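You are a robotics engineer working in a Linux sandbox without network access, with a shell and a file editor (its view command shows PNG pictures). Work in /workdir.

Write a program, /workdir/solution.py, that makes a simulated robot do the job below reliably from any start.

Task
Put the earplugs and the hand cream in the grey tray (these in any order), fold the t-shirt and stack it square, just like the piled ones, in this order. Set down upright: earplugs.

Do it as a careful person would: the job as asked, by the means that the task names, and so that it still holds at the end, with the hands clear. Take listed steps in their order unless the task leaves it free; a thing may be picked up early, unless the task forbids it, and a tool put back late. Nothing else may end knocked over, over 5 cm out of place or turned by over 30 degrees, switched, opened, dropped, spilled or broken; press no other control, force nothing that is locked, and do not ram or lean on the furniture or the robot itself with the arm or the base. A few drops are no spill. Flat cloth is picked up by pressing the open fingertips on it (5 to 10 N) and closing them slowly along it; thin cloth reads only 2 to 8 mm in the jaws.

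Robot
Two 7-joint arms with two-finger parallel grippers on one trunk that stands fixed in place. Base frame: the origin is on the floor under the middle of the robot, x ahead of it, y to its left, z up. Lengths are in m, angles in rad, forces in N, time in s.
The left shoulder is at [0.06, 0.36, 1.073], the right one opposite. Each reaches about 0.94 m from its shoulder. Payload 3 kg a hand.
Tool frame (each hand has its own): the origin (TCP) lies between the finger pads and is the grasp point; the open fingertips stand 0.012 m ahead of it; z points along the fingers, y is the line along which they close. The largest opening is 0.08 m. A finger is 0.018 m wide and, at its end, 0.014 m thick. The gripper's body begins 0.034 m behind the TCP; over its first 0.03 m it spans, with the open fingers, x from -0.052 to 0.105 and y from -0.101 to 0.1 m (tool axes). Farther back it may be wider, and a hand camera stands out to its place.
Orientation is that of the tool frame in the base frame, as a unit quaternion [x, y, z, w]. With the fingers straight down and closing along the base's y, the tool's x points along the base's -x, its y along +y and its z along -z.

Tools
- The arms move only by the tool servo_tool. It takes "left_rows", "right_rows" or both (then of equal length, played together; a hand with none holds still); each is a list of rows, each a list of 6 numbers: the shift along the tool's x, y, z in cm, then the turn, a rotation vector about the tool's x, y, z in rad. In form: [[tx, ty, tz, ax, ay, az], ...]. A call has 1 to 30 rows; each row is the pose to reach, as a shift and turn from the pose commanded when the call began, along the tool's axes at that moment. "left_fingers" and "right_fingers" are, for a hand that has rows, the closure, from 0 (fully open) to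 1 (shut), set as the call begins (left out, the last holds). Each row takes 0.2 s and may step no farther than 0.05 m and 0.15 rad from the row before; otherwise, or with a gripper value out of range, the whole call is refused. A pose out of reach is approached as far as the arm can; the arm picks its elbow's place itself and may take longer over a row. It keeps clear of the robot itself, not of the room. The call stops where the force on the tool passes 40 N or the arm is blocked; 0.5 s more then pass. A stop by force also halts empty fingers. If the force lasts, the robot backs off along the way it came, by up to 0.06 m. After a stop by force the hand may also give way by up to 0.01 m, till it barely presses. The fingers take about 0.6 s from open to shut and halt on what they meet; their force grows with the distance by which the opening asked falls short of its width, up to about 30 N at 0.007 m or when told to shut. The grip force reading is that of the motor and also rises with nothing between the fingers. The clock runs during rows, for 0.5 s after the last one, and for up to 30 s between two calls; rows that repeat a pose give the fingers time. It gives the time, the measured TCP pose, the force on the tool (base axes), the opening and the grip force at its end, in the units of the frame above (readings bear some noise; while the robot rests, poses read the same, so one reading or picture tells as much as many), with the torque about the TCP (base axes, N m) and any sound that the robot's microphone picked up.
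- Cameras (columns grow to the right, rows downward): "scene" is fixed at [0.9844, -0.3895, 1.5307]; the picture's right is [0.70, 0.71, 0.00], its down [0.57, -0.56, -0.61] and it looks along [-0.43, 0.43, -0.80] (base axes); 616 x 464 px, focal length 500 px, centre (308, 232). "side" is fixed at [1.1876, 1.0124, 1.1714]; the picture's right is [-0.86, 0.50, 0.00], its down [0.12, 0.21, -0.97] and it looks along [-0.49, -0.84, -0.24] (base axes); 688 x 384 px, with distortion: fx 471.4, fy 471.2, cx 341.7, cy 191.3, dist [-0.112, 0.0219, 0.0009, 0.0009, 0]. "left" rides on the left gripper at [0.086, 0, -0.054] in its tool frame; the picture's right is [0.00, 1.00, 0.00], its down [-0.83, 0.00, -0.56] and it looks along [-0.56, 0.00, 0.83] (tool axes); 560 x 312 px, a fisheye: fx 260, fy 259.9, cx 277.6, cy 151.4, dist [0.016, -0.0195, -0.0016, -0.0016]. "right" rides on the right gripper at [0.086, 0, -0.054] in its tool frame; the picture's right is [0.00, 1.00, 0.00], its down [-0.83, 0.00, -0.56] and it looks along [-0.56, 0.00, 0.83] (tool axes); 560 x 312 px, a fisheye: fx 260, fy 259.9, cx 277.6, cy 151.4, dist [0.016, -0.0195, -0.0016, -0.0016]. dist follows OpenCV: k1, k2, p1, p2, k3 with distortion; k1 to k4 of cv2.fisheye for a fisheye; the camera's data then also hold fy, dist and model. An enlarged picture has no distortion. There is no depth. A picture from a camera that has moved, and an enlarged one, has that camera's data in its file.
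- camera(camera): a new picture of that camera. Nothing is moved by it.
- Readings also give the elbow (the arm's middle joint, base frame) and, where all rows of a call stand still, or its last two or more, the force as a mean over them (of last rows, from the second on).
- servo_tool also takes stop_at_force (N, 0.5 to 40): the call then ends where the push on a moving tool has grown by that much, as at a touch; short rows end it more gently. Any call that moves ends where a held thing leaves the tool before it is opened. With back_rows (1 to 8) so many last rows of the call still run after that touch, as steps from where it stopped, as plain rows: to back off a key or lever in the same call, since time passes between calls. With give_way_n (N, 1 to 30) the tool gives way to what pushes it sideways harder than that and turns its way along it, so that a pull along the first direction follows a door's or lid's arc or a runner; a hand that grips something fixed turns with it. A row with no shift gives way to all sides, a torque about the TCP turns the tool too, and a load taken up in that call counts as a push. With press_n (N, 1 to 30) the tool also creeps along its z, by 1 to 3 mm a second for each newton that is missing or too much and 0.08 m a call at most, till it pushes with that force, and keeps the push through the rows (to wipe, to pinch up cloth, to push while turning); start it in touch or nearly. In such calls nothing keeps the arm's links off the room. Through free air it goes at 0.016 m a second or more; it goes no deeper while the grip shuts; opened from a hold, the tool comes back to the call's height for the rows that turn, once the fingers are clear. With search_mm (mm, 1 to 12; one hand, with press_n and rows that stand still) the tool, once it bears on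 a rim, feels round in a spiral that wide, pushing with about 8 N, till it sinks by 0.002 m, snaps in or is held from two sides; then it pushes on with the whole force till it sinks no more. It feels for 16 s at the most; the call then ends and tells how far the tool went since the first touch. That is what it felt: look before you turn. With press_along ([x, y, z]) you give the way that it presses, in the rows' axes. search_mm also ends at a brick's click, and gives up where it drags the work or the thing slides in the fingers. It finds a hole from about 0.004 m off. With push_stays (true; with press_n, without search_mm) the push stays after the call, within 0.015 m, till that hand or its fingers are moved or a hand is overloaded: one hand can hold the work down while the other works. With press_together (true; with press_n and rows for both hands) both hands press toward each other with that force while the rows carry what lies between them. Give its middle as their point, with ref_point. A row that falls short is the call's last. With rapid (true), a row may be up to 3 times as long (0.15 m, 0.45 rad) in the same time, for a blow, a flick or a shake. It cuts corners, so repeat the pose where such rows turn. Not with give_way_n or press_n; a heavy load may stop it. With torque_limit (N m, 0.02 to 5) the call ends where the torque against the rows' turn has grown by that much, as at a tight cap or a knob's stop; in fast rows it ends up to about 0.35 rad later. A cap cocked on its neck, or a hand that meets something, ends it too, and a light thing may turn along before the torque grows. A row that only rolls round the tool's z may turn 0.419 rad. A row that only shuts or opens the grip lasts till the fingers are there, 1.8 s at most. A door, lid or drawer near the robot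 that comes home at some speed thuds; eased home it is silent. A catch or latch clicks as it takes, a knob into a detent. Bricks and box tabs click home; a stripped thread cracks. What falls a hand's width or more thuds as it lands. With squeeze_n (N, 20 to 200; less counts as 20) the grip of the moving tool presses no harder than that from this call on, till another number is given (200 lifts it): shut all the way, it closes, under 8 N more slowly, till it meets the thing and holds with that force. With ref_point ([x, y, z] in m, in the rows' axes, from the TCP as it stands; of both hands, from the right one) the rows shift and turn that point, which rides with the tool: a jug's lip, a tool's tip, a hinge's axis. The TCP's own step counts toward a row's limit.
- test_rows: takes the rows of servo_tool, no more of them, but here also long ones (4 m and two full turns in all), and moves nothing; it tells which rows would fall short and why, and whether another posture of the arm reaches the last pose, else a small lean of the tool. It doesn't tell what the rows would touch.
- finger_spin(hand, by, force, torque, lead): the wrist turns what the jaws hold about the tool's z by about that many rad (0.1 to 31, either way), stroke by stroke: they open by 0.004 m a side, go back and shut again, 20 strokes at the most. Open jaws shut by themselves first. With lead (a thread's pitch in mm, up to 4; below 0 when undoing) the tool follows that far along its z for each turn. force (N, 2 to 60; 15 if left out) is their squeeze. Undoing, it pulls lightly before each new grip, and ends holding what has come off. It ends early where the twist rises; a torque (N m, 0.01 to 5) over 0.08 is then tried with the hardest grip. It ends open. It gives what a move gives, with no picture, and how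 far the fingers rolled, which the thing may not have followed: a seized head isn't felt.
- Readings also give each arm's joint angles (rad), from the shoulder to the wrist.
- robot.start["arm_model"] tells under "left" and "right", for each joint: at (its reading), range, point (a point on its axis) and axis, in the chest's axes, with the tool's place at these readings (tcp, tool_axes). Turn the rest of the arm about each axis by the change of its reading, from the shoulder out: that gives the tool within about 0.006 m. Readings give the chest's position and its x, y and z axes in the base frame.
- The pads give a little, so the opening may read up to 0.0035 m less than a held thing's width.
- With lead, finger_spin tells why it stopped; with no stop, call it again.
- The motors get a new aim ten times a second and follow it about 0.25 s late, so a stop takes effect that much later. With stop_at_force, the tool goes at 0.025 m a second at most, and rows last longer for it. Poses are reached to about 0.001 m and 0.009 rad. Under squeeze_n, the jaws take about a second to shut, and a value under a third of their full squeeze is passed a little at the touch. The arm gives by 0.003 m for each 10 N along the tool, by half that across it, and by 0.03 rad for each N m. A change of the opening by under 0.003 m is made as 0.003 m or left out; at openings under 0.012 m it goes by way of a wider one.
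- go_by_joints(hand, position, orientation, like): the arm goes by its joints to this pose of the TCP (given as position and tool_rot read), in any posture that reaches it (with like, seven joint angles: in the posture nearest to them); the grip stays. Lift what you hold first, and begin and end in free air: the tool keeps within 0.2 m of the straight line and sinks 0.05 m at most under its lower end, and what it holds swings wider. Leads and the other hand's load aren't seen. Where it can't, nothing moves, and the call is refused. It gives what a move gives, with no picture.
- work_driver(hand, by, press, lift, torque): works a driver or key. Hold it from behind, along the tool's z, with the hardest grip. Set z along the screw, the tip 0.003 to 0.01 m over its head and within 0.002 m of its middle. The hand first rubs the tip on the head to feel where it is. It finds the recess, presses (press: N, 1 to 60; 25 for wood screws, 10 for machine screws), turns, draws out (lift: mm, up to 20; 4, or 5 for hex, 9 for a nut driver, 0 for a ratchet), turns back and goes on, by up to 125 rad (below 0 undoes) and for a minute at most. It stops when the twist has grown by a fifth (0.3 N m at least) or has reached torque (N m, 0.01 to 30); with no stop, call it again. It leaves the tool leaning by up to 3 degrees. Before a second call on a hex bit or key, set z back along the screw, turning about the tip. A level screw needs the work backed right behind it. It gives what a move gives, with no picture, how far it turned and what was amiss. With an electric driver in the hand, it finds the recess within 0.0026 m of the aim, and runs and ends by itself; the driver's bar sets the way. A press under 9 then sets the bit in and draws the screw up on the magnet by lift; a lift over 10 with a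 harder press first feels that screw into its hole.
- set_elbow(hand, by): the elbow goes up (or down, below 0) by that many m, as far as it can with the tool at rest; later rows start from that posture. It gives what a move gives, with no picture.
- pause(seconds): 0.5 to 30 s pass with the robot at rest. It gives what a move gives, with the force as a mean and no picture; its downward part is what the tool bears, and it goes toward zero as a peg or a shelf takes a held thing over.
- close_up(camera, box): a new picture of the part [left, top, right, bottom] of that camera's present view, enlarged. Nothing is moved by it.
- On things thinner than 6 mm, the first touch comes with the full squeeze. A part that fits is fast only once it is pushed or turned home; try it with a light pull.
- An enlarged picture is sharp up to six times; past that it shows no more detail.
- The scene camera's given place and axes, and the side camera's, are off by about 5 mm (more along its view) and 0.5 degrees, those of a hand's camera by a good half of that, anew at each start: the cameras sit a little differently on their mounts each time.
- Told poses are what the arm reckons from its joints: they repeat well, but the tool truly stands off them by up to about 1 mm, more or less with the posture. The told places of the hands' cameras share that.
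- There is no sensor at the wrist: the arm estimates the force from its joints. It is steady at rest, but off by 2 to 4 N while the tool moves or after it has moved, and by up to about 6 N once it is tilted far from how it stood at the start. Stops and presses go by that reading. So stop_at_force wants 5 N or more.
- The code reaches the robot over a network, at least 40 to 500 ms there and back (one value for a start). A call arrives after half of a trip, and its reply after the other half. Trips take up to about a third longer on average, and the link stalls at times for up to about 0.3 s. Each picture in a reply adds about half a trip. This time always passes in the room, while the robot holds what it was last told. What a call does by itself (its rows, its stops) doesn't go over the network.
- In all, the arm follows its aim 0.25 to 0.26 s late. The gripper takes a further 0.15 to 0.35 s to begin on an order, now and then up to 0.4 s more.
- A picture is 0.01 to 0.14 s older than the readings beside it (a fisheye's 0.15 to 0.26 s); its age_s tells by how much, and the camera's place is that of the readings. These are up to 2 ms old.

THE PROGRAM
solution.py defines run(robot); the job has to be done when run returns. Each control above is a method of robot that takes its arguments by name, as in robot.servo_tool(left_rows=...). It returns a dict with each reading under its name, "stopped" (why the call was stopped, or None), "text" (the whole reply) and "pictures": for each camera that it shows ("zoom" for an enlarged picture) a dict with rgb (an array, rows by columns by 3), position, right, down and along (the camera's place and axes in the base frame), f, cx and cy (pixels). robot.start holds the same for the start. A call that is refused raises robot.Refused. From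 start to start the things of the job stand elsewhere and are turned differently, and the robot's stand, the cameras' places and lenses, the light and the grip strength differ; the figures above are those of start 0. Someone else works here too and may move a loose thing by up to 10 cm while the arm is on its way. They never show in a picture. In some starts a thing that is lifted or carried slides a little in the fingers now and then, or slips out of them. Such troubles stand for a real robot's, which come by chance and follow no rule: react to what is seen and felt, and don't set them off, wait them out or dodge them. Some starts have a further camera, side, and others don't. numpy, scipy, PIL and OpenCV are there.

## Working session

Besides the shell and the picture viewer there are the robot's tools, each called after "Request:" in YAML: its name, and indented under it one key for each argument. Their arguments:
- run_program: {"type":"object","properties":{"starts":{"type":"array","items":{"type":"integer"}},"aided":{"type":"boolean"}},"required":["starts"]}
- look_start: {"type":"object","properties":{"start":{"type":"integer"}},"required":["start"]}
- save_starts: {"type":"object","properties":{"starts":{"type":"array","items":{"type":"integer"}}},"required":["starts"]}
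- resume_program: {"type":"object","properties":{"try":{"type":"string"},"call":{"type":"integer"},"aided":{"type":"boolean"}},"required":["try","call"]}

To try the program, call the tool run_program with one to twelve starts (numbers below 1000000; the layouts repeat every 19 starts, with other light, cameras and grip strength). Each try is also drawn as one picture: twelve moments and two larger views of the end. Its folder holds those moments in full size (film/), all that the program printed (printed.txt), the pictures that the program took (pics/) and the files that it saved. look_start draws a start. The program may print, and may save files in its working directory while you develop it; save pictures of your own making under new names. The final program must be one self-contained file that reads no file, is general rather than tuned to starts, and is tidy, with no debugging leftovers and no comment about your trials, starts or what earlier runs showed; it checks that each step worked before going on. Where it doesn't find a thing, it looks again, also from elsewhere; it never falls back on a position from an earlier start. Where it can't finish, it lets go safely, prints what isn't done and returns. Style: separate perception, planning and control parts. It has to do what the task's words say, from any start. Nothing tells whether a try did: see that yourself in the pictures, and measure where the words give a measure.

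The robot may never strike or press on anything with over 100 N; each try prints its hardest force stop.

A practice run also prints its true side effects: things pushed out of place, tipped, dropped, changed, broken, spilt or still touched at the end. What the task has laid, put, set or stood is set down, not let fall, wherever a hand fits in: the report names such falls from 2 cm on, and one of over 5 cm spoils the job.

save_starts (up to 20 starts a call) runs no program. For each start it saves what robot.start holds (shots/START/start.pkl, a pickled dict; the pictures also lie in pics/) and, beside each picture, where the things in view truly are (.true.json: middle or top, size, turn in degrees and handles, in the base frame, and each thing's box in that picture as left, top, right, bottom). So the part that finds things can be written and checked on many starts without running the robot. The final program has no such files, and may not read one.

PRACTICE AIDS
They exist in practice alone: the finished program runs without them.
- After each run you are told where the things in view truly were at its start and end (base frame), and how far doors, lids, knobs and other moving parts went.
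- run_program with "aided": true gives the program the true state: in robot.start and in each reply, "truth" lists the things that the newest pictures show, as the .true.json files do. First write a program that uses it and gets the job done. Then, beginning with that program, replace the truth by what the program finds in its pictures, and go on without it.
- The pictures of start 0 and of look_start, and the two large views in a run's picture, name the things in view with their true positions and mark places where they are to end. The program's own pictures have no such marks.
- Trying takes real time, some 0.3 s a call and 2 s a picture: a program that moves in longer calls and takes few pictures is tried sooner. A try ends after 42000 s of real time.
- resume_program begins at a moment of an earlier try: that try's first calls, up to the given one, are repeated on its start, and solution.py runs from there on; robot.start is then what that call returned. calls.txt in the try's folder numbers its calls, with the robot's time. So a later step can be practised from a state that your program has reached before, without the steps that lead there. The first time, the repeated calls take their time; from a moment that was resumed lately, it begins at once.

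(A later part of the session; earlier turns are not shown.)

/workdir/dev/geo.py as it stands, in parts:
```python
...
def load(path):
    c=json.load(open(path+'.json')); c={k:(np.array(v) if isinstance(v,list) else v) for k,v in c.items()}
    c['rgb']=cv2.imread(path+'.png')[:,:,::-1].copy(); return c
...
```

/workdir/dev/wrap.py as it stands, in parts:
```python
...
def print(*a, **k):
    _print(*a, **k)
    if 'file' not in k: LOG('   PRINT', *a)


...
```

```bash
cd /workdir && cat src/e_job.py
```

```text
# ------------------------------------------------------------------------------------- the job

HOLDS_CLOTH = 0.0015
SHOULDER_HALF_SPAN = 0.18
HEM_SETBACK = 0.05


class Job:
    """The steps of the job; each looks before it acts and checks what came of it."""

    def __init__(self, robot):
        self.robot, self.arms = robot, Arms(robot)
        self.bench = Bench(ROUGH_BENCH_HEIGHT, None, None)
        self.mount_shift = {hand: np.zeros(3) for hand in HANDS}
        self.pile = self.pile_home = self.tray = self.tray_home = None
        self.pile_height = ROUGH_PILE_HEIGHT
        self.shirt_y = None

    # Looking

    def picture(self, hand):
        data = self.robot.camera(camera=hand)["pictures"][hand]
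        return Picture(data, self.arms.opening(hand), self.bench.z, self.mount_shift[hand])

    def look_from(self, height, **spots):
        """Take the named hands, open, above these spots and get a picture from each."""
        self.arms.move({hand: reaching(hand, np.asarray(xy), self.bench.z + height, 0) for hand, xy in spots.items()},
                       openings={hand: FULL_OPENING for hand in spots})
        return [self.picture(hand) for hand in spots]

    def search(self, name, hand, around, find, height=0.42):
        """Look for a thing from above a spot and, if it does not show, from elsewhere."""
        for *shift, scale in ((0, 0, 1), (0.05, -0.1, 1), (-0.03, 0.1, 1), (-0.04, 0, 0.6), (-0.04, -0.15, 0.6), (0.06, 0, 0.6)):
            found = find(*self.look_from(max(0.2, height * scale), **{hand: np.add(around, shift)}))
            if found:
                return found
        raise Trouble(f"the {name} was not found")

    def see_pile(self, expected):
        around = np.clip(expected.centre[0] - 0.14, 0.5, 0.64), max(expected.centre[1], -0.68)
        self.pile = self.search("pile", "right", around, lambda picture: follow_pile(
            picture, self.bench, self.pile._replace(place=expected), self.pile_height))
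        return self.pile.place

    def see_shirt(self, y, height=0.36):
        """The shirt's outline, seen by both hands, and the two pictures."""
        pictures = self.look_from(height, left=(0.56, y + 0.17), right=(0.56, y - 0.17))
        outlines = cloth_outlines(pictures, self.bench, 0.004, pile=self.pile)
        if not outlines:
            raise Trouble("the shirt was not found")
        return outlines[0], pictures

    def survey(self):
        """Calibrate the hand cameras and measure the table and the pile."""
        for x, height in ((0.6, 0.40), (0.56, 0.43), (0.62, 0.36)):
            pictures = self.look_from(height, left=(x, 0.25), right=(x, -0.55))
            shifts = [find_mount_shift(picture, self.arms.pose(hand)) for hand, picture in zip(HANDS, pictures)]
            if all(shift is not None for shift in shifts):
                break
        self.mount_shift.update({hand: shift for hand, shift in zip(HANDS, shifts) if shift is not None})
        self.bench = self.search("table", "left", (0.53, 0.25), lambda picture: find_bench([picture], self.bench.z))
        bare = find_bare_spot([self.picture("left")], self.bench)
        self.arms.move({"left": pose(bare, self.bench.z + 0.1)}, openings={"left": 0.02})
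        self.arms.move({"left": pose(bare, self.bench.z + 0.025)}, stop_at_force=8)
        self.arms.touch_down(["left"], 9)
        self.bench = self.bench._replace(z=self.arms.pose("left").point[2] - FINGERTIP)
        self.arms.rise(["left"], 0.12)
        self.pile = self.search("pile", "right", (0.62, -0.58), lambda picture: find_pile(picture, self.bench), 0.46)
        self.pile_home = self.pile.place

    # Jars and tray

    def see_jars(self):
        """Look for the tray and the jars. Tells how the jars lie and where there is cloth."""
        jars, trays, cloth = dict.fromkeys(JARS), [], []

        def find(picture):
            jars.update({jar: find_jar(picture, self.bench, jar) for jar in JARS if not jars[jar]})
            trays.extend(filter(None, [find_tray(picture, self.bench)]))
            cloth.extend(cloth_outlines([picture], self.bench, 0.01))
            return trays and all(jars.values())

        y = max(self.bench.left - 0.33, self.tray.centre[1] - 0.05 if self.tray else 0)
        self.search("tray or a jar", "left", (0.62, y), find, 0.36)
        self.tray = trays[0]
        return jars, cloth

    def fill_tray(self):
        """Handle one jar at a time, looking anew each time, until both stand in the tray."""
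        for _ in range(12):
            jars, cloth = self.see_jars()
            waiting = [jar for jar, lie in jars.items() if lie.tip or not in_tray(jar, lie.centre, self.tray)]
            if not waiting:
                return
            jar = waiting[0]
            try:
                if jars[jar].tip:
                    self.stand_up(jar, jars[jar])
                else:
                    self.put_in_tray(jar, jars, cloth)
            except Trouble as trouble:
                print(f"Looking for the {jar.name} again: {trouble}")
                self.let_go()
        raise Trouble("the jars did not get into the tray")

    def pick(self, jar, lie, grasp, opening=FULL_OPENING):
        """Take a jar, checking on the way that it is still there. Tells where it was taken."""
        arms = self.arms
        for gap, leeway in ((0.12, 0.025), (0.055, 0.012)):
            arms.move({"left": raised(grasp, gap)}, openings={"left": opening})
            seen = find_jar(self.picture("left"), self.bench, jar)
            if not seen or distance(seen.centre, lie.centre) > leeway or seen.tip == 90 != lie.tip:
                raise Trouble("it is no longer where it was")
            grasp, lie = shifted(grasp, np.append(seen.centre - lie.centre, 0)), seen
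        arms.move({"left": raised(grasp, 0.035)})
        if not arms.lower("left", grasp.point[2]):
            raise Trouble("the fingers met something")
        arms.set_fingers(["left"], 0, squeeze_n=25)
        if arms.opening("left") < 0.025:
            raise Trouble("the grasp missed")
        return grasp

    def put_in_tray(self, jar, jars, cloth):
        """Carry a standing jar over the tray's wall and set it down; if that fails, take it back."""
        arms, other = self.arms, next(other for other in JARS if other != jar)
        slot = plan_slot(jar, self.tray, other, jars[other].centre)
        walls = evenly(np.repeat(rectangle(self.tray, TRAY_LENGTH, TRAY_WIDTH), 5, 0))
        obstacles = np.vstack([jars[other].centre + other.radius * unit(np.arange(0, 360, 30)), walls, *cloth])
        plan = plan_jar_move(jars[jar].centre, slot, self.bench.z + jar.grip, obstacles)
        if plan is None:
            raise Trouble("it is out of reach")
        grasp, goal = self.pick(jar, jars[jar], plan[0]), plan[1]
        passes_other = distance(np.linspace(grasp.point[:2], slot.centre, 20), jars[other].centre).min() < 0.075
        lift = max(TRAY_HEIGHT, other.height * passes_other) + 0.014
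        for start, end in ((grasp, goal), (goal, grasp)):
            arms.move({"left": raised(start, lift)}, {"left": raised(end, lift)}, step=0.025)
            if arms.lower("left", end.point[2], slack=0.016):
                break
        arms.release(["left"], arms.opening("left") + 0.012, (0, 0, 0.1))

    def stand_up(self, jar, lie):
        """Take a fallen jar one step toward standing: to a bare corner, or through a quarter turn there."""
        arms, z = self.arms, self.bench.z + jar.radius
        corner = np.array([self.bench.front + 0.1, self.bench.left - 0.1])
        if lie.tip == 180:
            grasp = self.pick(jar, lie, reaching("left", lie.centre, self.bench.z + jar.grip, -90))
            goal = pose(corner, z + 0.014, 180, 60, 0)
        elif distance(lie.centre, corner) > 0.06 or abs(lie.angle) > 25:
            yaw = wrap(lie.angle + 135, 180) - 45
            grasp = self.pick(jar, lie, reaching("left", lie.centre, z + 0.016, yaw), jar.height + 0.02)
            goal = pose(corner, z + 0.012, yaw - lie.angle)
        else:
            grasp = self.pick(jar, lie, pose(spot(lie, jar.height / 2 - 0.013, 0), z, lie.angle + 180))
            goal = pose(corner, self.bench.z + jar.height - 0.012, 180, 66, 0)
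        lift = 0.042 if distance(lie.centre, corner) > 0.06 else 0.025
        arms.move({"left": raised(grasp, lift)}, {"left": raised(goal, lift)}, step=0.03)
        arms.lower("left", goal.point[2])
        arms.release(["left"], arms.opening("left") + 0.02, -0.06 * goal.axes[:, 2])
        arms.rise(["left"], 0.1)

    def slide_tray(self, goal):
        """Slide the tray by one of its walls."""
        arms = self.arms
        for attempt in range(5):
            jars, _ = self.see_jars()
            if distance(self.tray.centre, goal.centre) < 0.02 and abs(self.tray.angle - goal.angle) < 10:
                return
            point = plan_tray_hold(self.tray, jars)
            hold, target = (pose(spot(tray, *point), self.bench.z + 0.021, tray.angle) for tray in (self.tray, goal))
            arms.move({"left": raised(hold, 0.1)}, {"left": raised(hold, 0.04)}, openings={"left": 0.028})
            if arms.lower("left", hold.point[2]):
                arms.set_fingers(["left"], 0, squeeze_n=20)
                arms.move({"left": raised(target, arms.pose("left").point[2] - target.point[2])}, step=0.02)
                self.tray = goal
            arms.release(["left"], 0.025, (0, 0, 0.1))
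        raise Trouble("the tray could not be slid")

    def clear_tray_away(self):
        self.tray_home = self.tray
        self.slide_tray(Place(np.array([np.clip(self.tray.centre[0], 0.66, 0.76), min(self.bench.left - 0.06, 0.47)]), 0))

    # Pile

    def slide_pile(self, goal, within, degrees, left_limit=np.inf):
        place = self.see_pile(self.pile.place)
        for _ in range(5):
            if distance(place.centre, goal.centre) < within and abs(wrap(place.angle - goal.angle)) < degrees:
                return
            aim = goal._replace(angle=place.angle + wrap(goal.angle - place.angle))
            if abs(aim.angle - place.angle) < degrees * 0.7:
                aim = goal._replace(angle=place.angle)
            self.pile_height = self.arms.drag("right", plan_drag(self.pile, aim, self.bench, left_limit),
                                              self.bench.z + self.pile_height) - self.bench.z
            place = self.see_pile(aim)
        raise Trouble("the pile could not be slid")

    # Shirt

    def check_hold(self, hands=HANDS, least=HOLDS_CLOTH):
        for hand in hands:
            if self.arms.opening(hand) < least:
                raise Trouble(f"the {hand} hand does not hold the cloth")

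    def pinch(self, targets, deeper, least=HOLDS_CLOTH, **options):
        """Pinch the cloth; a hand that gets none tries again farther in from the edge."""
        for _ in range(3):
            self.arms.pinch(targets, **options)
            targets = {hand: shifted(target, np.append(0.01 * deeper[hand], 0))
                       for hand, target in targets.items() if self.arms.opening(hand) < least}
            if not targets:
                return
            self.arms.release(list(targets), 0.04, (0, 0, 0.04))
        raise Trouble("the cloth could not be pinched")

    def lane(self):
        """The middle of the free stretch of table between the pile and the tray."""
        pile_edge = rectangle(*self.pile)[:, 1].max()
        return np.clip((pile_edge + self.tray.centre[1] - TRAY_WIDTH / 2) / 2, -0.01, 0.03)

    def see_cuffs(self):
        def find_roughly(picture):
            outlines = cloth_outlines([picture], self.bench, 0.006, pile=self.pile)
            return outlines and find_cuffs(outlines[0])

        def find_closely(picture):
            outlines = cloth_outlines([picture], self.bench, 0.006, Grid.around(middle, 0.2, 0.001), self.pile)
            return outlines and find_cuffs(outlines[0])

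        rough = self.search("shirt's cuffs", "right", (0.56, self.pile.place.centre[1] + 0.42), find_roughly, 0.3)
        middle = (rough[0].point + rough[1].point) / 2
        return self.search("shirt's cuffs", "right", middle - [0.04, 0], find_closely, 0.2)

    def spread(self):
        """Lift the shirt by its cuffs and lay it down with its hem toward the robot."""
        arms, z, front, y = self.arms, self.bench.z, self.bench.front, self.lane()
        left, right = self.see_cuffs()
        way = min(left, right, key=lambda corner: corner.point[0]).inward
        at_left, at_right = spot(Place(left.point, way), 0.039, 0.014), spot(Place(right.point, way), 0.012, 0.012)
        arms.move({"left": pose(at_left + [-0.07, 0.33], z + 0.21, way - 47, 12)}, openings={"left": 0.04})
        self.pinch({"right": pose(at_right, z, way - 27)}, {"right": unit(way + 45)}, thickness=0.008)
        arms.move({"right": pose(at_right + [0.008, -0.052], z + 0.11, way - 27, 30, 80)})
        self.pinch({"left": pose(at_left, z, way - 47, 12)}, {"left": unit(way)})
        arms.move({"left": pose((0.62, at_left[1] + 0.13), z + 0.26, -35, 30), "right": pose((0.66, at_right[1] - 0.07), z + 0.26, 10, 30)},
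                  {"left": pose((0.62, y + 0.18), z + 0.51, -25, 45), "right": pose((0.62, y - 0.34), z + 0.51, 0, 45)},
                  {"left": pose((0.56, y + 0.35), z + 0.66, -15, 55), "right": pose((0.56, y - 0.35), z + 0.66, -5, 55)})
        self.check_hold()
        path = ((3, front - 0.05, 0.59, 0.35, 45), (5, front - 0.05, 0.36, 0.35, 30), (8, 0.84, 0.24, 0.35, 30),
                (3, 0.89, 0.33, 0.35, 40), (6, 0.87, 0.07, 0.30, 22))
        arms.move(*(Swing(rows, "even", abreast(x, y, z + height, half_span, tilt, (None, None)))
                    for rows, x, height, half_span, tilt in path))
        self.check_hold()
        arms.release(HANDS, 0.06)

    def take_edge(self, place, points):
        """Pinch two points of an edge that faces the robot and lift the shirt clear of the table."""
        self.pinch({hand: pose(point, self.bench.z, place.angle + yaw) for hand, point, yaw in zip(HANDS, points, (-90, 90))},
                   {hand: unit(place.angle) for hand in HANDS})
        return distance(*(self.arms.pose(hand).point for hand in HANDS)) / 2 + 0.003

    def swing(self, y, half_span, *path):
        """Carry the cloth between both hands through (rows, pace, x, height, tilt)."""
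        self.arms.move(*(Swing(rows, pace, abreast(x, y, self.bench.z + height, half_span, tilt))
                         for rows, pace, x, height, tilt in path))
        self.check_hold()

    def turn_over(self, hem, length):
        """Lift the shirt by its hem and lay it down, other side up, with its collar toward the robot."""
        y, clear = self.lane(), self.bench.front - 0.06
        half_span = self.take_edge(hem, spot(hem, 0.03, np.array([1, -1]) * (length / 2 - 0.015)))
        self.swing(y, half_span, (7, "start", 0.62, 0.36, 10), (7, "stop", 0.58, 0.72, 40))
        self.swing(y, half_span, (3, "soft", clear, 0.68, 35), (6, "soft", clear, 0.31, 10), (10, "soft", 0.86, 0.45, 40),
                   (2, "even", 0.86, 0.45, 40), (10, "soft", 0.86, 0.06, 15))
        self.arms.release(HANDS, 0.05)

    def fold_in_half(self, collar, outline):
        """Lift the shirt by its shoulders, lay its lower half down and the upper half back over it."""
        y, clear, hem_goal = self.shirt_y, self.bench.front - 0.06, self.bench.front + HEM_SETBACK + 0.003
        sides = np.array([1, -1]) * SHOULDER_HALF_SPAN
        inset = 0.034 + np.nanmedian([extent(outline, collar, side)[0] for side in sides])
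        half_span = self.take_edge(collar, spot(collar, inset, sides))
        drag_height = 0.455
        for attempt in range(3):
            self.swing(y, half_span, (7, "start", 0.62, 0.36, 10), (7, "stop", 0.58, 0.70, 40))
            self.swing(y, half_span, (3, "soft", clear, 0.66, 35), (5, "soft", clear, 0.34, 10), (9, "soft", 0.87, drag_height, 40),
                       (4, "soft", 0.895, 0.28, 35), (7, "soft", 0.70, 0.16, 0))
            hem = find_laid_hem([self.picture(hand) for hand in HANDS], self.bench, y)
            note("hem", hem, "inset", inset)
            if -0.025 < hem - hem_goal < 0.02 or attempt == 2:
                break
            drag_height += (hem_goal - hem) / 1.8
        x = hem - HEM_SETBACK + inset - 0.017
        self.swing(y, half_span, (5, "soft", x, 0.05, 0), (2, "even", x, 0.028, 0))
        self.arms.release(HANDS, 0.045)
        return Place(np.array([hem - HEM_SETBACK, y]), 0)

    def fold_onto_pile(self, collar, length):
        """Lift the halved shirt along its left crease and lay it on the pile with both sides under."""
        arms, z, pile = self.arms, self.bench.z, self.pile
        far, near = spot(collar, np.array([length - 0.025, 0.072]), pile.width / 2)
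        lean = next((tilt for tilt in range(12, 40, 2)
                     if stretch("left", pose(far, z + 0.016, -180, tilt, 0)) < FULL_STRETCH), 40)
        arms.move(Swing(8, "start", {"left": pose((0.68, 0.25), z + 0.26, -100, 5, -20), "right": pose((0.55, -0.15), z + 0.36, 10, 5, 30)}),
                  Swing(7, "stop", {"left": pose(far, z + 0.12, -180, lean, 0), "right": pose(near - [0.03, 0.13], z + 0.16, 25, 15)}),
                  openings={hand: 0.05 for hand in HANDS})
        self.pinch({"left": pose(far, z, -180, lean, 0), "right": pose(near, z, 25, 15)},
                   {"left": -unit(collar.angle), "right": unit(collar.angle)}, least=0.0036, opening=0.05, thickness=0.008, force=9)
        span = arms.pose("left").point - arms.pose("right").point
        half_span, angle = np.linalg.norm(span) / 2 + 0.004, pile.place.angle + 180
        arms.move(Swing(5, "soft", in_line((far + near) / 2 - [0, 0.02], heading(span), z + 0.12, half_span, 12)),
                  Swing(8, "start", in_line(np.array([0.70, 0.06]), 30, z + 0.36, half_span, 20)),
                  Swing(9, "stop", in_line(np.array([0.62, -0.12]), 85, z + 0.64, half_span, 35)))
        self.check_hold()
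        middle = 0.009 - length / 2 + distance(spot(collar, length, pile.width / 2), (far + near) / 2)

        def over_pile(inward, height, tilt):
            return in_line(spot(pile.place, middle, inward - pile.width / 2), angle, z + self.pile_height + height, half_span, tilt)

        arms.move(Swing(9, "soft", over_pile(0.02, 0.56, 30)), Swing(4, "even", over_pile(0.02, 0.56, 30)))
        arms.move(Swing(12, "soft", over_pile(0.27, 0.26, 20)))
        arms.move(Swing(12, "soft", over_pile(0.018, 0.04, 0)))
        self.check_hold()
        arms.release(HANDS, 0.04, np.append(0.02 * unit(angle + 30), 0.08))
        self.pile_height += 0.022
        arms.move(Swing(9, "soft", {"left": pose((0.5, 0.2), z + 0.36), "right": pose((0.52, pile.place.centre[1]), z + 0.41)}),
                  openings={hand: FULL_OPENING for hand in HANDS})

    def smooth(self):
        """Stroke the far corner of the fold outward, where the cloth tends to curl."""
        place, z = self.pile.place, self.bench.z + self.pile_height + FINGERTIP
        start, end = (pose(spot(place, *at), z, place.angle + 180) for at in ((-0.085, 0.07), (-0.19, 0.08)))
        self.arms.move({"right": raised(start, 0.09)}, {"right": start}, openings={"right": 0.056})
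        self.arms.move({"right": end}, step=0.015)
        self.arms.rise(["right"], 0.09)

    def halve_shirt(self):
        """Get the shirt folded in half. Tells the collar's place and the folded length."""
        self.shirt_y = 0.045
        self.spread()
        outline, _ = self.see_shirt(self.lane())
        hem = find_hem(outline)
        note("hem edge", hem)
        if not hem:
            raise Trouble("the hem was not found")
        self.turn_over(*hem)
        outline, _ = self.see_shirt(self.lane())
        collar = find_collar(outline)
        note("collar", collar)
        if not collar:
            raise Trouble("the collar was not found")
        expected = self.fold_in_half(collar, outline)
        return self.see_half(expected)

    def see_half(self, expected):
        outline, pictures = self.see_shirt(self.shirt_y)
        collar = find_collar(outline)
        note("half", expected, collar, find_print(pictures, outline, self.bench.z + 0.01))
        if not collar or distance(collar.centre, expected.centre) > 0.03:
            collar = expected
        ends = [extent(outline, collar, across)[1] for across in (0.13, -0.13)]
        collar = collar._replace(angle=collar.angle - np.degrees((ends[0] - ends[1]) / 0.26) / 2)
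        note("ends", ends)
        self.shirt_edge = outline[:, 1].min()
        return collar, extent(outline, collar, self.pile.width / 2)[1]

    def stack_shirt(self):
        self.clear_tray_away()
        collar, length = self.halve_shirt()
        self.slide_pile(Place(np.array([self.bench.front + 0.095, -0.43]), -68), 0.015, 7, self.shirt_edge)
        self.fold_onto_pile(collar, length)
        self.smooth()

    def put_back(self):
        self.slide_pile(self.pile_home, 0.028, 14)
        self.slide_tray(self.tray_home)

    def let_go(self):
        """Put down what the hands hold and take them clear."""
        arms = self.arms
        if 0.02 < arms.opening("left") < 0.06 and arms.reading["left_grip_force"] > 5:
            arms.lower("left", self.bench.z + 0.022)
        arms.set_fingers(HANDS, FULL_OPENING)
        arms.rise([hand for hand in HANDS if arms.pose(hand).point[2] < self.bench.z + 0.15] or ["left"], 0.1)


def note(*values):
    print(*values)


def run(robot):
    job = Job(robot)
    job.survey()
    job.fill_tray()
    job.stack_shirt()
    job.put_back()
```

```bash
cd /workdir && cat dev/wrap.py dev/r_full.py dev/lg.sh dev/views.py dev/see.py dev/mm.py; ls runs | tail -20; nproc; free -g
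```

```text
# ---- DEV WRAPPER
import time as _time, traceback as _tb, sys as _sys, pickle as _pk, base64 as _b64


def LOG(*a):
    with open('log.txt', 'a') as f:
        print(*a, file=f)


def note(*a):
    with np.printoptions(precision=3, suppress=True, linewidth=200):
        LOG('   #', *[round(x, 4) if isinstance(x, float) else x for x in a])


_print = print
def print(*a, **k):
    _print(*a, **k)
    if 'file' not in k: LOG('   PRINT', *a)


class Spy:
    def __init__(s, robot, n=0):
        s.r, s.start, s.Refused, s.n, s.cpu = robot, robot.start, robot.Refused, n, _time.process_time()

    def __getattr__(s, name):
        def call(**a):
            cpu = _time.process_time() - s.cpu
            rep = getattr(s.r, name)(**a)
            s.n += 1
            fr, who = _sys._getframe(1), []
            while fr and len(who) < 3:
                if fr.f_code.co_name not in ('_servo', '<listcomp>', '<genexpr>', '<lambda>', '<dictcomp>', 'move', 'stay', 'picture', 'look_from', 'run'): who.append(fr.f_code.co_name)
                fr = fr.f_back
            f = lambda v, n=3: ','.join(f'{x:.{n}f}' for x in v)
            o = f"[{s.n}] {'<'.join(who)} {a.get('camera') or len(a.get('left_rows') or a.get('right_rows') or [])} t={rep.get('time_s')} w={_time.time() % 100000:.0f}" + (f' cpu={cpu:.1f}' if cpu > 0.5 else '')
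            for h in HANDS:
                if h + '_rows' in a: o += f" | {h[0]} {f(rep[h + '_position'])} F{f(rep[h + '_ft_force'], 0)} o{rep[h + '_opening'] * 1000:.1f} g{rep[h + '_grip_force']:.0f}"
            if rep.get('stopped'): o += ' STOP ' + str(rep['stopped'])[:90]
            if 'camera' in a:
                for t in rep.get('truth') or []:
                    if 'neck' in t: o += f"\n      T hem {f(t['own_corners'][0])} {f(t['own_corners'][1])} cuff {f(t['own_corners'][2])} {f(t['own_corners'][3])} neck {f(t['neck'])} top {t['top_z']}"
                    elif 'centre' in t and TRUTH and any(k in t['name'] for k in TRUTH): o += f"\n      T {t['name']} {f(t['centre'])} {t.get('yaw')}"
            LOG(o)
            s.cpu = _time.process_time()
            return rep
        return call


def keep(job, tag, **more):
    state = {k: v for k, v in vars(job).items() if k not in ('robot', 'arms')}
    LOG(f'STATE {tag} {job.robot.n} ' + repr(dict(state, **more)).replace('\n', ' ').replace('np.float64', '').replace('array(', 'np.array('))


def restore(job, state):
    vars(job).update(state)


TRUTH = ('folded',)
_final_run = run


def run(robot):
    try:
        dev(robot)
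    except Exception:
        LOG(_tb.format_exc())
        _print(_tb.format_exc().strip().split("\n")[-1])


def after(name, extra=None):
    inner = getattr(Job, name)
    def outer(job, *a, **k):
        out = inner(job, *a, **k)
        if extra: extra(job)
        keep(job, name, **({'OUT': out} if out is not None and name != 'see_shirt' else {}))
        return out
    outer.__code__ = outer.__code__.replace(co_name='run')
    setattr(Job, name, outer)


def scene(job): job.robot.camera(camera='scene')
def top(job):
    c = job.pile.place.centre
    job.look_from(0.42, right=(np.clip(c[0] - 0.1, 0.5, 0.66), max(c[1], -0.68)))
def hooks():
    for n in ('survey', 'fill_tray', 'clear_tray_away', 'spread', 'turn_over', 'fold_in_half', 'see_half', 'slide_pile'): after(n)
    after('fold_onto_pile', top); after('smooth', top)
def dev(robot):
    hooks()
    _final_run(Spy(robot))
#!/bin/bash
# lg.sh RUN START [from-pattern] [to-pattern]
sed -n "/${3:-STATE clear_tray_away}/,/${4:-ZZZZ}/p" /workdir/runs/$1_start$2/log.txt | grep -v "^STATE" | sed 's/ w=[0-9]*//; s/t=None//; s/stopped in row/row/; s/<stack_shirt//; s/<halve_shirt//' | cut -c1-${W:-170}
#!/usr/bin/env python3
# views.py RUN starts pattern[,z] [slice] : top-down views of the pictures whose log line matches; pairs of left/right are merged
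exec(open('/workdir/dev/see.py').read())
xr=eval(os.environ.get('X','0.48,1.08')); yr=eval(os.environ.get('Y','-0.4,0.45')); res=float(os.environ.get('R',0.002)); C=int(os.environ.get('C',0))
pat,z=(sys.argv[3]+',0.745').split(',')[:2]; z=float(z); rows=[]
def render(ps,xr,yr):
    g=Grid(xr,yr,res); ch=[]
    for k in range(3):
        for p in ps: p.maps['c']=p.maps['rgb'][...,k]
        ch.append(np.nan_to_num(g.view(ps,'c',z)))
    im=np.stack(ch[::-1],-1).clip(0,255); im=255*(im/255)**float(os.environ.get('G',0.8))
    im=np.ascontiguousarray(im.astype(np.uint8).transpose(1,0,2)[::-1,::-1])
    px=lambda x,y:(int(round(im.shape[1]-1-(y-yr[0])/res)),int(round(im.shape[0]-1-(x-xr[0])/res)))
    for x in np.arange(np.ceil(xr[0]*10),xr[1]*10)/10:
        for y in np.arange(np.ceil(yr[0]*10),yr[1]*10)/10: cv2.drawMarker(im,px(x,y),(0,0,255),cv2.MARKER_CROSS,5)
        cv2.putText(im,f'{x:.1f}',(0,px(x,0)[1]),0,0.35,(0,0,255),1)
    for y in np.arange(np.ceil(yr[0]*10),yr[1]*10)/10: cv2.putText(im,f'{y:.1f}',(px(0,y)[0]-10,im.shape[0]-2),0,0.35,(0,0,255),1)
    return im,px
for rs in sys.argv[2].split(','):
    run,s=rs.split(':') if ':' in rs else (sys.argv[1],rs)
    groups=[]; last=None
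    for p,f,l,T,st in calls(run,s,pat):
        n=int(l[1:l.index(']')])
        if last==n-1 and len(groups[-1][0])==1 and f.endswith('right') and groups[-1][1].endswith('left'): groups[-1][0].append(p); groups[-1][2]=groups[-1][2]|T
        else: groups.append([[p],f,T,n])
        last=n
    if len(sys.argv)>4: groups=eval(f'groups[{sys.argv[4]}]') if ':' in sys.argv[4] else [groups[int(k)] for k in sys.argv[4].split(',') if -len(groups)<=int(k)<len(groups)]
    row=[]
    for ps,f,T,n in groups:
        if os.environ.get('A'):
            c=ps[0].eye[:2]+[0.17,0]; c=T['pile'][:2] if 'pile' in T else c; a=float(os.environ['A']); xr=(c[0]-a,c[0]+a-1e-6); yr=(c[1]-a,c[1]+a-1e-6)
        im,px=render(ps,xr,yr)
        for k,col in (('hem',(0,255,255)),('cuff',(255,0,255)),('neck',(0,255,0))):
            for q in T.get(k,[]): cv2.circle(im,px(*q[:2]),3,col,1)
        if 'pile' in T and os.environ.get('A'):
            cv2.polylines(im,[np.array([px(*q) for q in rectangle(Place(T['pile'][:2],T['pile'][3]+90),0.372,0.286)])],True,(0,200,255),1)
        for col,t in(((0,0,0),3),((0,255,255),1)): cv2.putText(im,f'{s}:[{n}] {f[:3]}',(30,14),0,0.45,col,t)
        row.append(im)
    rows.append(row)
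if C: flat=sum(rows,[]); rows=[flat[k:k+C] for k in range(0,len(flat),C)]
rows=[r for r in rows if r]; n=max(map(len,rows)); h,w=rows[0][0].shape[:2]
cv2.imwrite('/workdir/v/o.png',np.vstack([np.hstack([cv2.resize(i,(w,h)) for i in r]+[np.zeros((h,w,3),np.uint8)]*(n-len(r))) for r in rows]))
import sys,json,glob,os,time; sys.path.insert(0,'/workdir/dev')
import geo
for f in ('a_base','b_see'): exec(compile(open(f'/workdir/src/{f}.py').read(),f,'exec'))
np.set_printoptions(precision=3,suppress=True,linewidth=160)
def P(path,opening=0.08): return Picture(geo.load(path),opening,0.74)
def RP(run,s,n,opening=0.08): return P(sorted(glob.glob(f'/workdir/runs/{run}_start{s}/pics/{n}*.png'))[0][:-4],opening)
def truth(s):
    T={}
    for f in glob.glob(f'/workdir/shots/{s}/pics/*.true.json'):
        for t in json.load(open(f))['things']: T[t['name']]=t
    return T
ctr=lambda t:np.array(t.get('centre',t.get('top')))[:2]
import pickle
def SP(s,h):
    st=pickle.load(open(f'/workdir/shots/{s}/start.pkl','rb')); d=st['pictures'][h]; tool=Pose(np.array(st[h+'_position']),Rotation.from_quat(st[h+'_tool_rot']).as_matrix())
    sh=find_mount_shift(Picture(d,0.08,0.74),tool); return Picture(d,0.08,0.74,np.zeros(3) if sh is None else sh),sh
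def note(*a): NOTES.append(a)
NOTES=[]
import re
def calls(run,s,pat=''):
    """yield (picture path, log line, truth dict, state) for each camera call of a logged run"""
    d=f'/workdir/runs/{run}_start{s}'; pics=[f[:-4] for f in sorted(glob.glob(d+'/pics/*.png')) if '/000_' not in f]
    L=open(d+'/log.txt').read().split('\n'); out=[]; st={}; op={'l':0.08,'r':0.08}
    for l in L:
        if l.startswith('STATE') and not st: st=eval(l.split(' ',3)[3])
    for l in L:
        for h,o in re.findall(r'\| ([lr]) .*? o([\d.]+) g',l): op[h]=float(o)/1000
        m=re.match(r'\[\d+\] \S+ (left|right|scene|side) ',l)
        if m: out.append([pics[len(out)],l,{},m[1],op.get(m[1][0],0)])
        m=re.match(r'      T ([a-z ]+) ([-\d.,]+) \S+$',l)
        if m: out[-1][2][m[1]]=np.array(eval(m[2]))
        m=re.match(r'      T hem (\S+) (\S+) cuff (\S+) (\S+) neck (\S+)',l)
        if m: v=[np.array(eval(x)) for x in m.groups()]; out[-1][2].update(hem=v[:2],cuff=v[2:4],neck=v[4:])
        m=re.match(r'      T folded work t-shirt (\S+) (\S+)',l)
        if m and eval(m[1])[2]>0.76: out[-1][2]['pile']=np.array([*eval(m[1]),float(m[2])])
    for f,l,T,h,o in out:
        if h in HANDS and re.search(pat,l): yield Picture(geo.load(f),o,0.74,st['mount_shift'][h]),os.path.basename(f),l,T,st
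#!/usr/bin/env python3
# mm.py run starts(comma) glob [a:b] : one row per start
import sys,glob,cv2,numpy as np,os
W=int(os.environ.get('W',300)); rows=[]; C=int(os.environ.get('C',99))
for s in sys.argv[2].split(','):
    fs=[f for f in sorted(glob.glob(f'/workdir/runs/{sys.argv[1]}_start{s}/{sys.argv[3] if "/" in sys.argv[3] else "pics/*"+sys.argv[3]+"*"}.png')) if '/000_' not in f]
    if len(sys.argv)>4: fs=eval(f'fs[{sys.argv[4]}]') if ':' in sys.argv[4] else [fs[int(k)] for k in sys.argv[4].split(',') if int(k)<len(fs)]
    ims=[]
    for f in fs:
        i=cv2.imread(f); i=cv2.resize(i,(W,int(i.shape[0]*W/i.shape[1])),interpolation=cv2.INTER_AREA if i.shape[1]>W else cv2.INTER_CUBIC)
        for col,t in(((0,0,0),3),((0,255,255),1)): cv2.putText(i,s+':'+os.path.basename(f)[:-4],(4,14),0,0.5,col,t)
        ims.append(i)
    rows+=[ims[k:k+C] for k in range(0,len(ims),C)]
n=max(map(len,rows)); out=[]
for r in rows:
    h=max(i.shape[0] for i in r); row=np.zeros((h,W*n,3),np.uint8)
    for j,i in enumerate(r): row[:i.shape[0],j*W:(j+1)*W]=i
    out.append(row)
cv2.imwrite('/workdir/v/m.png',np.vstack(out)); print(np.vstack(out).shape)
031_start22
031_start23
031_start27
031_start28
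031_start32
032_start20
032_start22
032_start27
032_start32
032_start35
032_start37
033_start22
033_start32
033_start37
034_start38
034_start39
034_start41
034_start42
034_start44
034_start47
2
               total        used        free      shared  buff/cache   available
Mem:               3           0           3           0           0           3
Swap:              0           0           0
```

```bash
cd /workdir && for s in 41 47; do tail -n 22 runs/034_start$s/log.txt | grep -v "^STATE" | cut -c1-190 | grep -v "^  File\|^    "; done; grep "^STATE" runs/034_start38/log.txt | cut -c1-60; cat dev/mock.py | head -80
```

```text
<run_path>.Trouble: the right hand did not get where it should

<run_path>.Trouble: the right hand did not get where it should

STATE survey 13 {'bench': Bench(z=(0.74), front=(0.540000000
STATE fill_tray 41 {'bench': Bench(z=(0.74), front=(0.540000
STATE clear_tray_away 51 {'bench': Bench(z=(0.74), front=(0.
STATE spread 67 {'bench': Bench(z=(0.74), front=(0.540000000
STATE turn_over 78 {'bench': Bench(z=(0.74), front=(0.540000
STATE fold_in_half 99 {'bench': Bench(z=(0.74), front=(0.540
STATE see_half 102 {'bench': Bench(z=(0.74), front=(0.540000
STATE slide_pile 119 {'bench': Bench(z=(0.74), front=(0.5400
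STATE fold_onto_pile 133 {'bench': Bench(z=(0.74), front=(0.
STATE smooth 138 {'bench': Bench(z=(0.74), front=(0.54000000
STATE slide_pile 154 {'bench': Bench(z=(0.74), front=(0.5400
"""Kinematic dry run: follows rows with a numeric IK, flags reach, row limits and low gripper bodies."""
import numpy as np, pickle, sys, runpy
from caps import spheres,gap
from scipy.spatial.transform import Rotation as Rot
class Refused(Exception): pass
class Kin:
    def __init__(s,m):
        s.at=np.array(m['at']); s.pt=np.array(m['point'])+[0,0,1.073]; s.ax=np.array(m['axis']); s.ax/=np.linalg.norm(s.ax,axis=1)[:,None]
        s.tcp=np.array(m['tcp'])+[0,0,1.073]; s.R=np.array(m['tool_axes']).T; s.rng=np.array(m['range'])
    def fk(s,q):
        R=np.eye(3); t=np.zeros(3); P=[]; A=[]
        for i in range(7):
            P.append(R@s.pt[i]+t); A.append(R@s.ax[i])
            Q=Rot.from_rotvec(s.ax[i]*(q[i]-s.at[i])).as_matrix()
            t=R@(s.pt[i]-Q@s.pt[i])+t; R=R@Q
        p=R@s.tcp+t; P=np.array(P); A=np.array(A)
        return p,R@s.R,np.vstack([np.cross(A,p-P).T,A.T]),P
    def ik(s,q,p,R):
        q=q.copy()
        for it in range(60):
            a,B,J,_=s.fk(q); e=np.r_[p-a,0.3*Rot.from_matrix(R@B.T).as_rotvec()]; J=J*np.r_[1,1,1,.3,.3,.3][:,None]
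            if np.abs(e).max()<2e-4 and it>5: break
            if it<5:
                nv=np.linalg.svd(J)[2][-1]; mid=s.rng.mean(1); g=(q-mid)/(s.rng[:,1]-s.rng[:,0])**2*np.r_[3,1,8,1,1,1,1]; q=q-nv*np.clip(nv@g,-0.02,0.02)
            for _ in range(3):
                dq=J.T@np.linalg.solve(J@J.T+1e-4*np.eye(6),e)
                bad=((q+dq<s.rng[:,0])|(q+dq>s.rng[:,1]))&(np.abs(J).sum(0)>0)
                if not bad.any(): break
                J=J*~bad
            q=np.clip(q+dq*min(1,0.3/max(np.abs(dq).max(),1e-9)),s.rng[:,0],s.rng[:,1])
        a,B,_,_=s.fk(q)
        return q,np.linalg.norm(p-a),Rot.from_matrix(R@B.T).magnitude()
BODY=np.array([[x,y,z] for x,ys in((-0.03,(-.1,.1)),(0.03,(-.1,.1)),(-0.052,(-.02,.02)),(0.105,(-.02,.02))) for y in ys for z in(-0.034,-0.064)])
class Mock:
    Refused=Refused
    def __init__(s,start=3,poses=None,truth=None,verbose=True):
        s.start=pickle.load(open(f'/workdir/shots/{start}/start.pkl','rb')); s.truth=truth; s.t=0; s.n=0; s.verbose=verbose
        s.k={h:Kin(s.start['arm_model'][h]) for h in('left','right')}; s.q={h:s.k[h].at.copy() for h in s.k}
        s.pose={h:s.k[h].fk(s.q[h])[:2] for h in s.k}; s.open={h:0.08 for h in s.k}
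        for h,(p,R) in (poses or {}).items():
            p0,R0=s.pose[h]; rv=Rot.from_matrix(R0.T@R).as_rotvec()
            for k in np.linspace(0,1,20): s.q[h]=s.k[h].ik(s.q[h],p0+(np.array(p)-p0)*k,R0@Rot.from_rotvec(rv*k).as_matrix())[0]
            s.pose[h]=(np.array(p,float),R)
        s.start=dict(s.start,**{k:v for k,v in s.reply().items() if k!='pictures'}); s.pics=s.start['pictures']
    def reply(s):
        r={'stopped':None,'text':'time_s','time_s':round(s.t,1),'pictures':{},'truth':s.truth}
        for h,(p,R) in s.pose.items():
            r.update({h+'_position':list(np.round(p,4)),h+'_tool_rot':list(Rot.from_matrix(R).as_quat()),h+'_ft_force':[0,0,0],h+'_opening':s.open[h],h+'_grip_force':30,h+'_joint angles':list(np.round(s.q[h],3))})
        return r
    def servo_tool(s,**a):
        s.n+=1; k=3 if a.get('rapid') else 1; n=max(len(a.get(h+'_rows',[])) for h in s.k); base=dict(s.pose); warn={}; best=9
        assert 1<=n<=30
        for i in range(n):
            for h in s.k:
                if h+'_rows' not in a: continue
                r=np.array(a[h+'_rows'][i]); p0,R0=base[h]; p=p0+R0@r[:3]/100; R=R0@Rot.from_rotvec(r[3:]).as_matrix()
                d=np.linalg.norm(p-s.pose[h][0]); an=Rot.from_matrix(s.pose[h][1].T@R).magnitude()
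                if d>0.05*k or an>0.15*k: raise Refused(f'call {s.n} {h} row {i+1} step {d:.3f} {an:.3f}')
                q,e,ea=s.k[h].ik(s.q[h],p,R)
                if e>0.002 or ea>0.01: warn[h+' short']=f'row {i+1} {np.round(p,3)} by {e:.3f} {ea:.3f} q={np.round(q,2)}'
                elif np.abs(q-s.q[h]).max()>0.42: warn[h+' fast']=f'row {i+1} dq={np.round(q-s.q[h],2)}'
                elif np.minimum(q-s.k[h].rng[:,0],s.k[h].rng[:,1]-q).min()<0.05: warn[h+' limit']=f'row {i+1} q={np.round(q,2)}'
                B=p+BODY@R.T; B=B[B[:,0]>0.54]
                if len(B) and B[:,2].min()<0.755: warn[h+' low']=f'row {i+1} {np.round(B[B[:,2].argmin()],3)}'
                s.q[h]=q; s.pose[h]=(p,R)
            g=gap(*[spheres(s.k[h],s.q[h]) for h in s.k])
            if g[0]<min(0.04,best): best=g[0]; warn['close']=f'row {i+1} {g[0]:.3f} {g[1:]}'
        for h in s.k:
            if h+'_fingers' in a: s.open[h]=max(0.08*(1-a[h+'_fingers']),0.0035)
        s.t+=0.2*n+0.7
        for w,v in warn.items(): print(f'MOCK call {s.n}: {w}: {v}')
        return s.reply()
    def camera(s,camera): return dict(s.reply(),pictures={camera:s.pics[camera]})
    def close_up(s,camera,box): return dict(s.reply(),pictures={'zoom':s.pics[camera]})
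    def pause(s,seconds): s.t+=seconds; return s.reply()
```

```bash
cd /workdir && W=200 dev/lg.sh 034 38 "STATE see_half" | head -90
```

```text
[103] search<see_pile<slide_pile 12 t=227.2 | r 0.610,-0.656,1.160 F2,1,0 o80.0 g0
[104] search<see_pile<slide_pile right 
      T hem 0.566,-0.223,0.742 0.537,0.254,0.742 cuff 0.688,0.269,0.742 0.695,-0.165,0.755 neck 0.559,0.055,0.747 top 0.773
[105] drag<slide_pile 9 t=230.6 | r 0.640,-0.666,0.797 F3,-1,2 o19.8 g0
[106] touch_down<drag<slide_pile 3 t=232.1 | r 0.640,-0.666,0.795 F3,-0,3 o19.8 g0
[107] touch_down<drag<slide_pile 3 t=233.6 | r 0.640,-0.665,0.792 F2,-1,3 o19.8 g0
[108] touch_down<drag<slide_pile 3 t=235.1 | r 0.640,-0.665,0.790 F2,-1,4 o19.8 g0
[109] drag<slide_pile 22 t=240.3 | r 0.594,-0.331,0.788 F-1,-2,10 o20.1 g1
[110] rise<drag<slide_pile 2 t=241.6 | r 0.594,-0.329,0.864 F3,-0,0 o19.8 g0
[111] search<see_pile<slide_pile 7 t=244.0 | r 0.499,-0.430,1.160 F2,2,-0 o79.8 g0
[112] search<see_pile<slide_pile right 
      T hem 0.566,-0.223,0.742 0.537,0.254,0.742 cuff 0.688,0.269,0.742 0.695,-0.165,0.755 neck 0.559,0.055,0.747 top 0.773
[113] drag<slide_pile 10 t=247.5 | r 0.662,-0.520,0.801 F1,-1,-0 o19.8 g0
[114] touch_down<drag<slide_pile 3 t=248.9 | r 0.663,-0.521,0.795 F1,-1,1 o19.8 g0
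[115] touch_down<drag<slide_pile 3 t=250.4 | r 0.663,-0.520,0.789 F1,-1,4 o19.8 g0
[116] drag<slide_pile 4 t=252.1 | r 0.617,-0.510,0.788 F7,-2,8 o19.9 g1
[117] rise<drag<slide_pile 2 t=253.3 | r 0.615,-0.509,0.864 F2,1,1 o19.8 g0
[118] search<see_pile<slide_pile 7 t=255.7 | r 0.499,-0.428,1.160 F-0,0,0 o80.0 g0
[119] search<see_pile<slide_pile right 
      T hem 0.566,-0.223,0.742 0.537,0.254,0.742 cuff 0.688,0.269,0.742 0.695,-0.165,0.755 neck 0.559,0.055,0.747 top 0.773
[120] fold_onto_pile<dev 15 t=260.3 | l 0.834,0.186,0.860 F0,1,-0 o50.0 g0 | r 0.544,0.052,0.901 F1,0,0 o50.0 g0
[121] pinch<pinch<fold_onto_pile 7 t=262.6 | l 0.830,0.184,0.761 F-2,0,-0 o50.0 g0 | r 0.571,0.180,0.762 F2,-0,2 o50.0 g0
[122] touch_down<pinch<pinch 3 t=264.1 | l 0.832,0.184,0.758 F-0,2,5 o50.0 g0 | r 0.573,0.181,0.758 F1,-1,5 o50.0 g0
[123] touch_down<pinch<pinch 3 t=265.5 | l 0.833,0.183,0.758 F0,1,9 o50.0 g0 | r 0.573,0.181,0.758 F-0,-2,9 o50.0 g0
[124] set_fingers<pinch<pinch 1 t=271.5 | l 0.833,0.183,0.758 F-3,0,10 o4.4 g41 | r 0.575,0.181,0.758 F2,-1,10 o7.2 g20
[125] fold_onto_pile<dev 22 t=276.7 | l 0.634,0.013,1.376 F-3,-2,-2 o3.6 g41 | r 0.607,-0.251,1.375 F1,1,1 o6.5 g17
[126] fold_onto_pile<dev 13 t=280.3 | l 0.465,-0.353,1.335 F-2,-2,-3 o3.4 g41 | r 0.582,-0.590,1.337 F0,3,-0 o6.5 g17
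[127] fold_onto_pile<dev 12 t=283.6 | l 0.690,-0.239,1.039 F-1,-2,-1 o3.4 g41 | r 0.806,-0.478,1.036 F2,3,1 o6.5 g17
[128] fold_onto_pile<dev 12 t=286.8 | l 0.463,-0.352,0.818 F1,-2,0 o3.4 g41 | r 0.581,-0.593,0.818 F2,4,-1 o6.5 g17
[129] set_fingers<release<fold_onto_pile 1 t=288.3 | l 0.462,-0.351,0.819 F-1,-0,0 o40.5 g0 | r 0.582,-0.593,0.818 F2,-1,0 o40.5 g0
[130] release<fold_onto_pile 2 t=289.7 | l 0.445,-0.341,0.898 F-1,1,-0 o40.5 g0 | r 0.565,-0.582,0.897 F2,-0,-0 o40.5 g0
[131] fold_onto_pile<dev 9 t=293.1 | l 0.500,0.199,1.101 F-2,-1,-0 o80.0 g0 | r 0.521,-0.434,1.150 F2,-1,-1 o80.0 g0
[132] top<dev 1 t=294.2 | r 0.533,-0.432,1.160 F1,-0,-1 o80.0 g0
[133] top<dev right 
      T hem 0.680,-0.552,0.781 0.633,-0.595,0.781 cuff 0.685,-0.446,0.789 0.637,-0.539,0.780 neck 0.710,-0.614,0.777 top 0.836
[134] smooth<dev 17 t=299.1 | r 0.659,-0.326,0.812 F2,-0,2 o56.0 g0
[135] smooth<dev 8 t=301.5 | r 0.621,-0.227,0.810 F3,-0,1 o56.0 g0
[136] rise<smooth 2 t=302.8 | r 0.621,-0.227,0.900 F2,-1,2 o56.0 g0
[137] top<dev 15 t=306.7 | r 0.533,-0.433,1.160 F2,-1,0 o80.0 g0
[138] top<dev right 
      T hem 0.683,-0.549,0.781 0.634,-0.595,0.781 cuff 0.682,-0.441,0.789 0.637,-0.539,0.780 neck 0.714,-0.608,0.779 top 0.826
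[139] search<see_pile<slide_pile 1 t=308.3 | r 0.500,-0.434,1.160 F1,-0,1 o80.0 g0
[140] search<see_pile<slide_pile right 
      T hem 0.683,-0.549,0.781 0.634,-0.595,0.781 cuff 0.682,-0.441,0.789 0.637,-0.539,0.780 neck 0.714,-0.608,0.779 top 0.826
[141] drag<slide_pile<put_back 8 t=311.9 | r 0.561,-0.474,0.821 F1,0,2 o19.6 g0
[142] touch_down<drag<slide_pile 3 t=313.3 | r 0.561,-0.474,0.818 F1,0,2 o19.6 g0
[143] touch_down<drag<slide_pile 3 t=314.7 | r 0.561,-0.474,0.816 F2,1,2 o19.6 g0
[144] touch_down<drag<slide_pile 3 t=316.2 | r 0.561,-0.474,0.812 F2,1,2 o19.6 g0
[145] touch_down<drag<slide_pile 3 t=317.6 | r 0.561,-0.474,0.809 F1,1,1 o19.6 g0
[146] touch_down<drag<slide_pile 3 t=319.1 | r 0.561,-0.474,0.806 F0,0,3 o19.6 g0
[147] touch_down<drag<slide_pile 3 t=320.6 | r 0.561,-0.474,0.804 F0,-0,3 o19.6 g0
[148] touch_down<drag<slide_pile 3 t=322.1 | r 0.561,-0.474,0.802 F0,-0,4 o19.6 g0
[149] drag<slide_pile<put_back 22 t=327.4 | r 0.754,-0.739,0.800 F-4,-2,10 o19.6 g0
[150] rise<drag<slide_pile 2 t=328.7 | r 0.755,-0.737,0.874 F0,-0,1 o19.6 g0
[151] search<see_pile<slide_pile 7 t=331.1 | r 0.609,-0.657,1.160 F0,-0,2 o80.0 g0
[152] search<see_pile<slide_pile right 
      T hem 0.839,-0.655,0.781 0.875,-0.716,0.781 cuff 0.759,-0.610,0.789 0.806,-0.687,0.780 neck 0.914,-0.652,0.762 top 0.824
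[153] search<see_pile<slide_pile 3 t=333.4 | r 0.659,-0.755,1.161 F1,-1,-0 o80.0 g0
[154] search<see_pile<slide_pile right 
      T hem 0.839,-0.655,0.781 0.875,-0.716,0.781 cuff 0.759,-0.610,0.789 0.806,-0.687,0.780 neck 0.914,-0.652,0.762 top 0.824
[155] search<see_jars<slide_tray 6 t=336.1 | l 0.621,0.415,1.101 F-1,-1,-0 o80.0 g0
[156] search<see_jars<slide_tray left 
      T hem 0.839,-0.655,0.781 0.875,-0.716,0.781 cuff 0.759,-0.610,0.789 0.806,-0.687,0.780 neck 0.914,-0.652,0.762 top 0.824
   # jar hand cream [0.    0.686 0.465] 0.7706
   # jar earplugs [0.    0.747 0.461] 0.8601
[157] slide_tray<put_back<dev 8 t=339.3 | l 0.639,0.509,0.801 F0,0,-1 o27.6 g0
[158] lower<slide_tray<put_back 8 t=341.8 | l 0.639,0.509,0.761 F-0,0,0 o27.6 g0
[159] set_fingers<slide_tray<put_back 1 t=344.6 | l 0.639,0.509,0.761 F-1,1,2 o2.9 g20
[160] slide_tray<put_back<dev 12 t=347.9 | l 0.630,0.271,0.761 F-1,0,-1 o2.9 g21
[161] set_fingers<release<slide_tray 1 t=349.4 | l 0.631,0.270,0.761 F-1,-1,1 o24.9 g0
[162] release<slide_tray<put_back 3 t=350.8 | l 0.630,0.271,0.861 F-0,-0,0 o24.9 g0
[163] search<see_jars<slide_tray 6 t=353.7 | l 0.620,0.215,1.099 F-0,-1,0 o80.0 g0
[164] search<see_jars<slide_tray left 
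      T hem 0.839,-0.655,0.781 0.875,-0.716,0.781 cuff 0.759,-0.610,0.789 0.806,-0.687,0.780 neck 0.914,-0.652,0.762 top 0.824
   # jar hand cream [0.    0.685 0.228] 0.7552
   # jar earplugs [0.    0.746 0.237] 0.867
```

```bash
cd /workdir && for s in 41 47; do W=200 dev/lg.sh 034 $s "STATE see_half" | grep "^\[" | tail -5; tail -3 runs/034_start$s/calls.txt | cut -c1-400;  done; ls runs/034_start41; python3 - <<'E'
import pickle,numpy as np
st=pickle.load(open('/workdir/shots/3/start.pkl','rb'))
print(np.round(st['arm_model']['right']['range'],3))
E
```

```text
[103] search<see_pile<slide_pile 12 t=246.1 | r 0.640,-0.679,1.159 F-2,1,0 o79.8 g0
[104] search<see_pile<slide_pile right 
[105] drag<slide_pile 9 t=249.3 | r 0.692,-0.721,0.863 F-2,-1,1 o19.9 g0
103 246.1 s servo_tool
104 246.6 s camera
105 249.3 s servo_tool
[103] search<see_pile<slide_pile 12 t=229.9 | r 0.643,-0.679,1.160 F-0,-1,2 o80.0 g0
[104] search<see_pile<slide_pile right 
[105] drag<slide_pile 9 t=232.9 | r 0.689,-0.724,0.870 F-1,1,0 o20.2 g0
103 229.9 s servo_tool
104 230.3 s camera
105 232.9 s servo_tool
calls.txt
film
film.png
log.txt
pics
printed.txt
solution.py
[[-2.862  2.862]
 [-1.728  1.728]
 [-2.862  2.862]
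 [ 0.105  3.037]
 [-2.862  2.862]
 [-0.576  3.124]
 [-3.648  2.077]]
```

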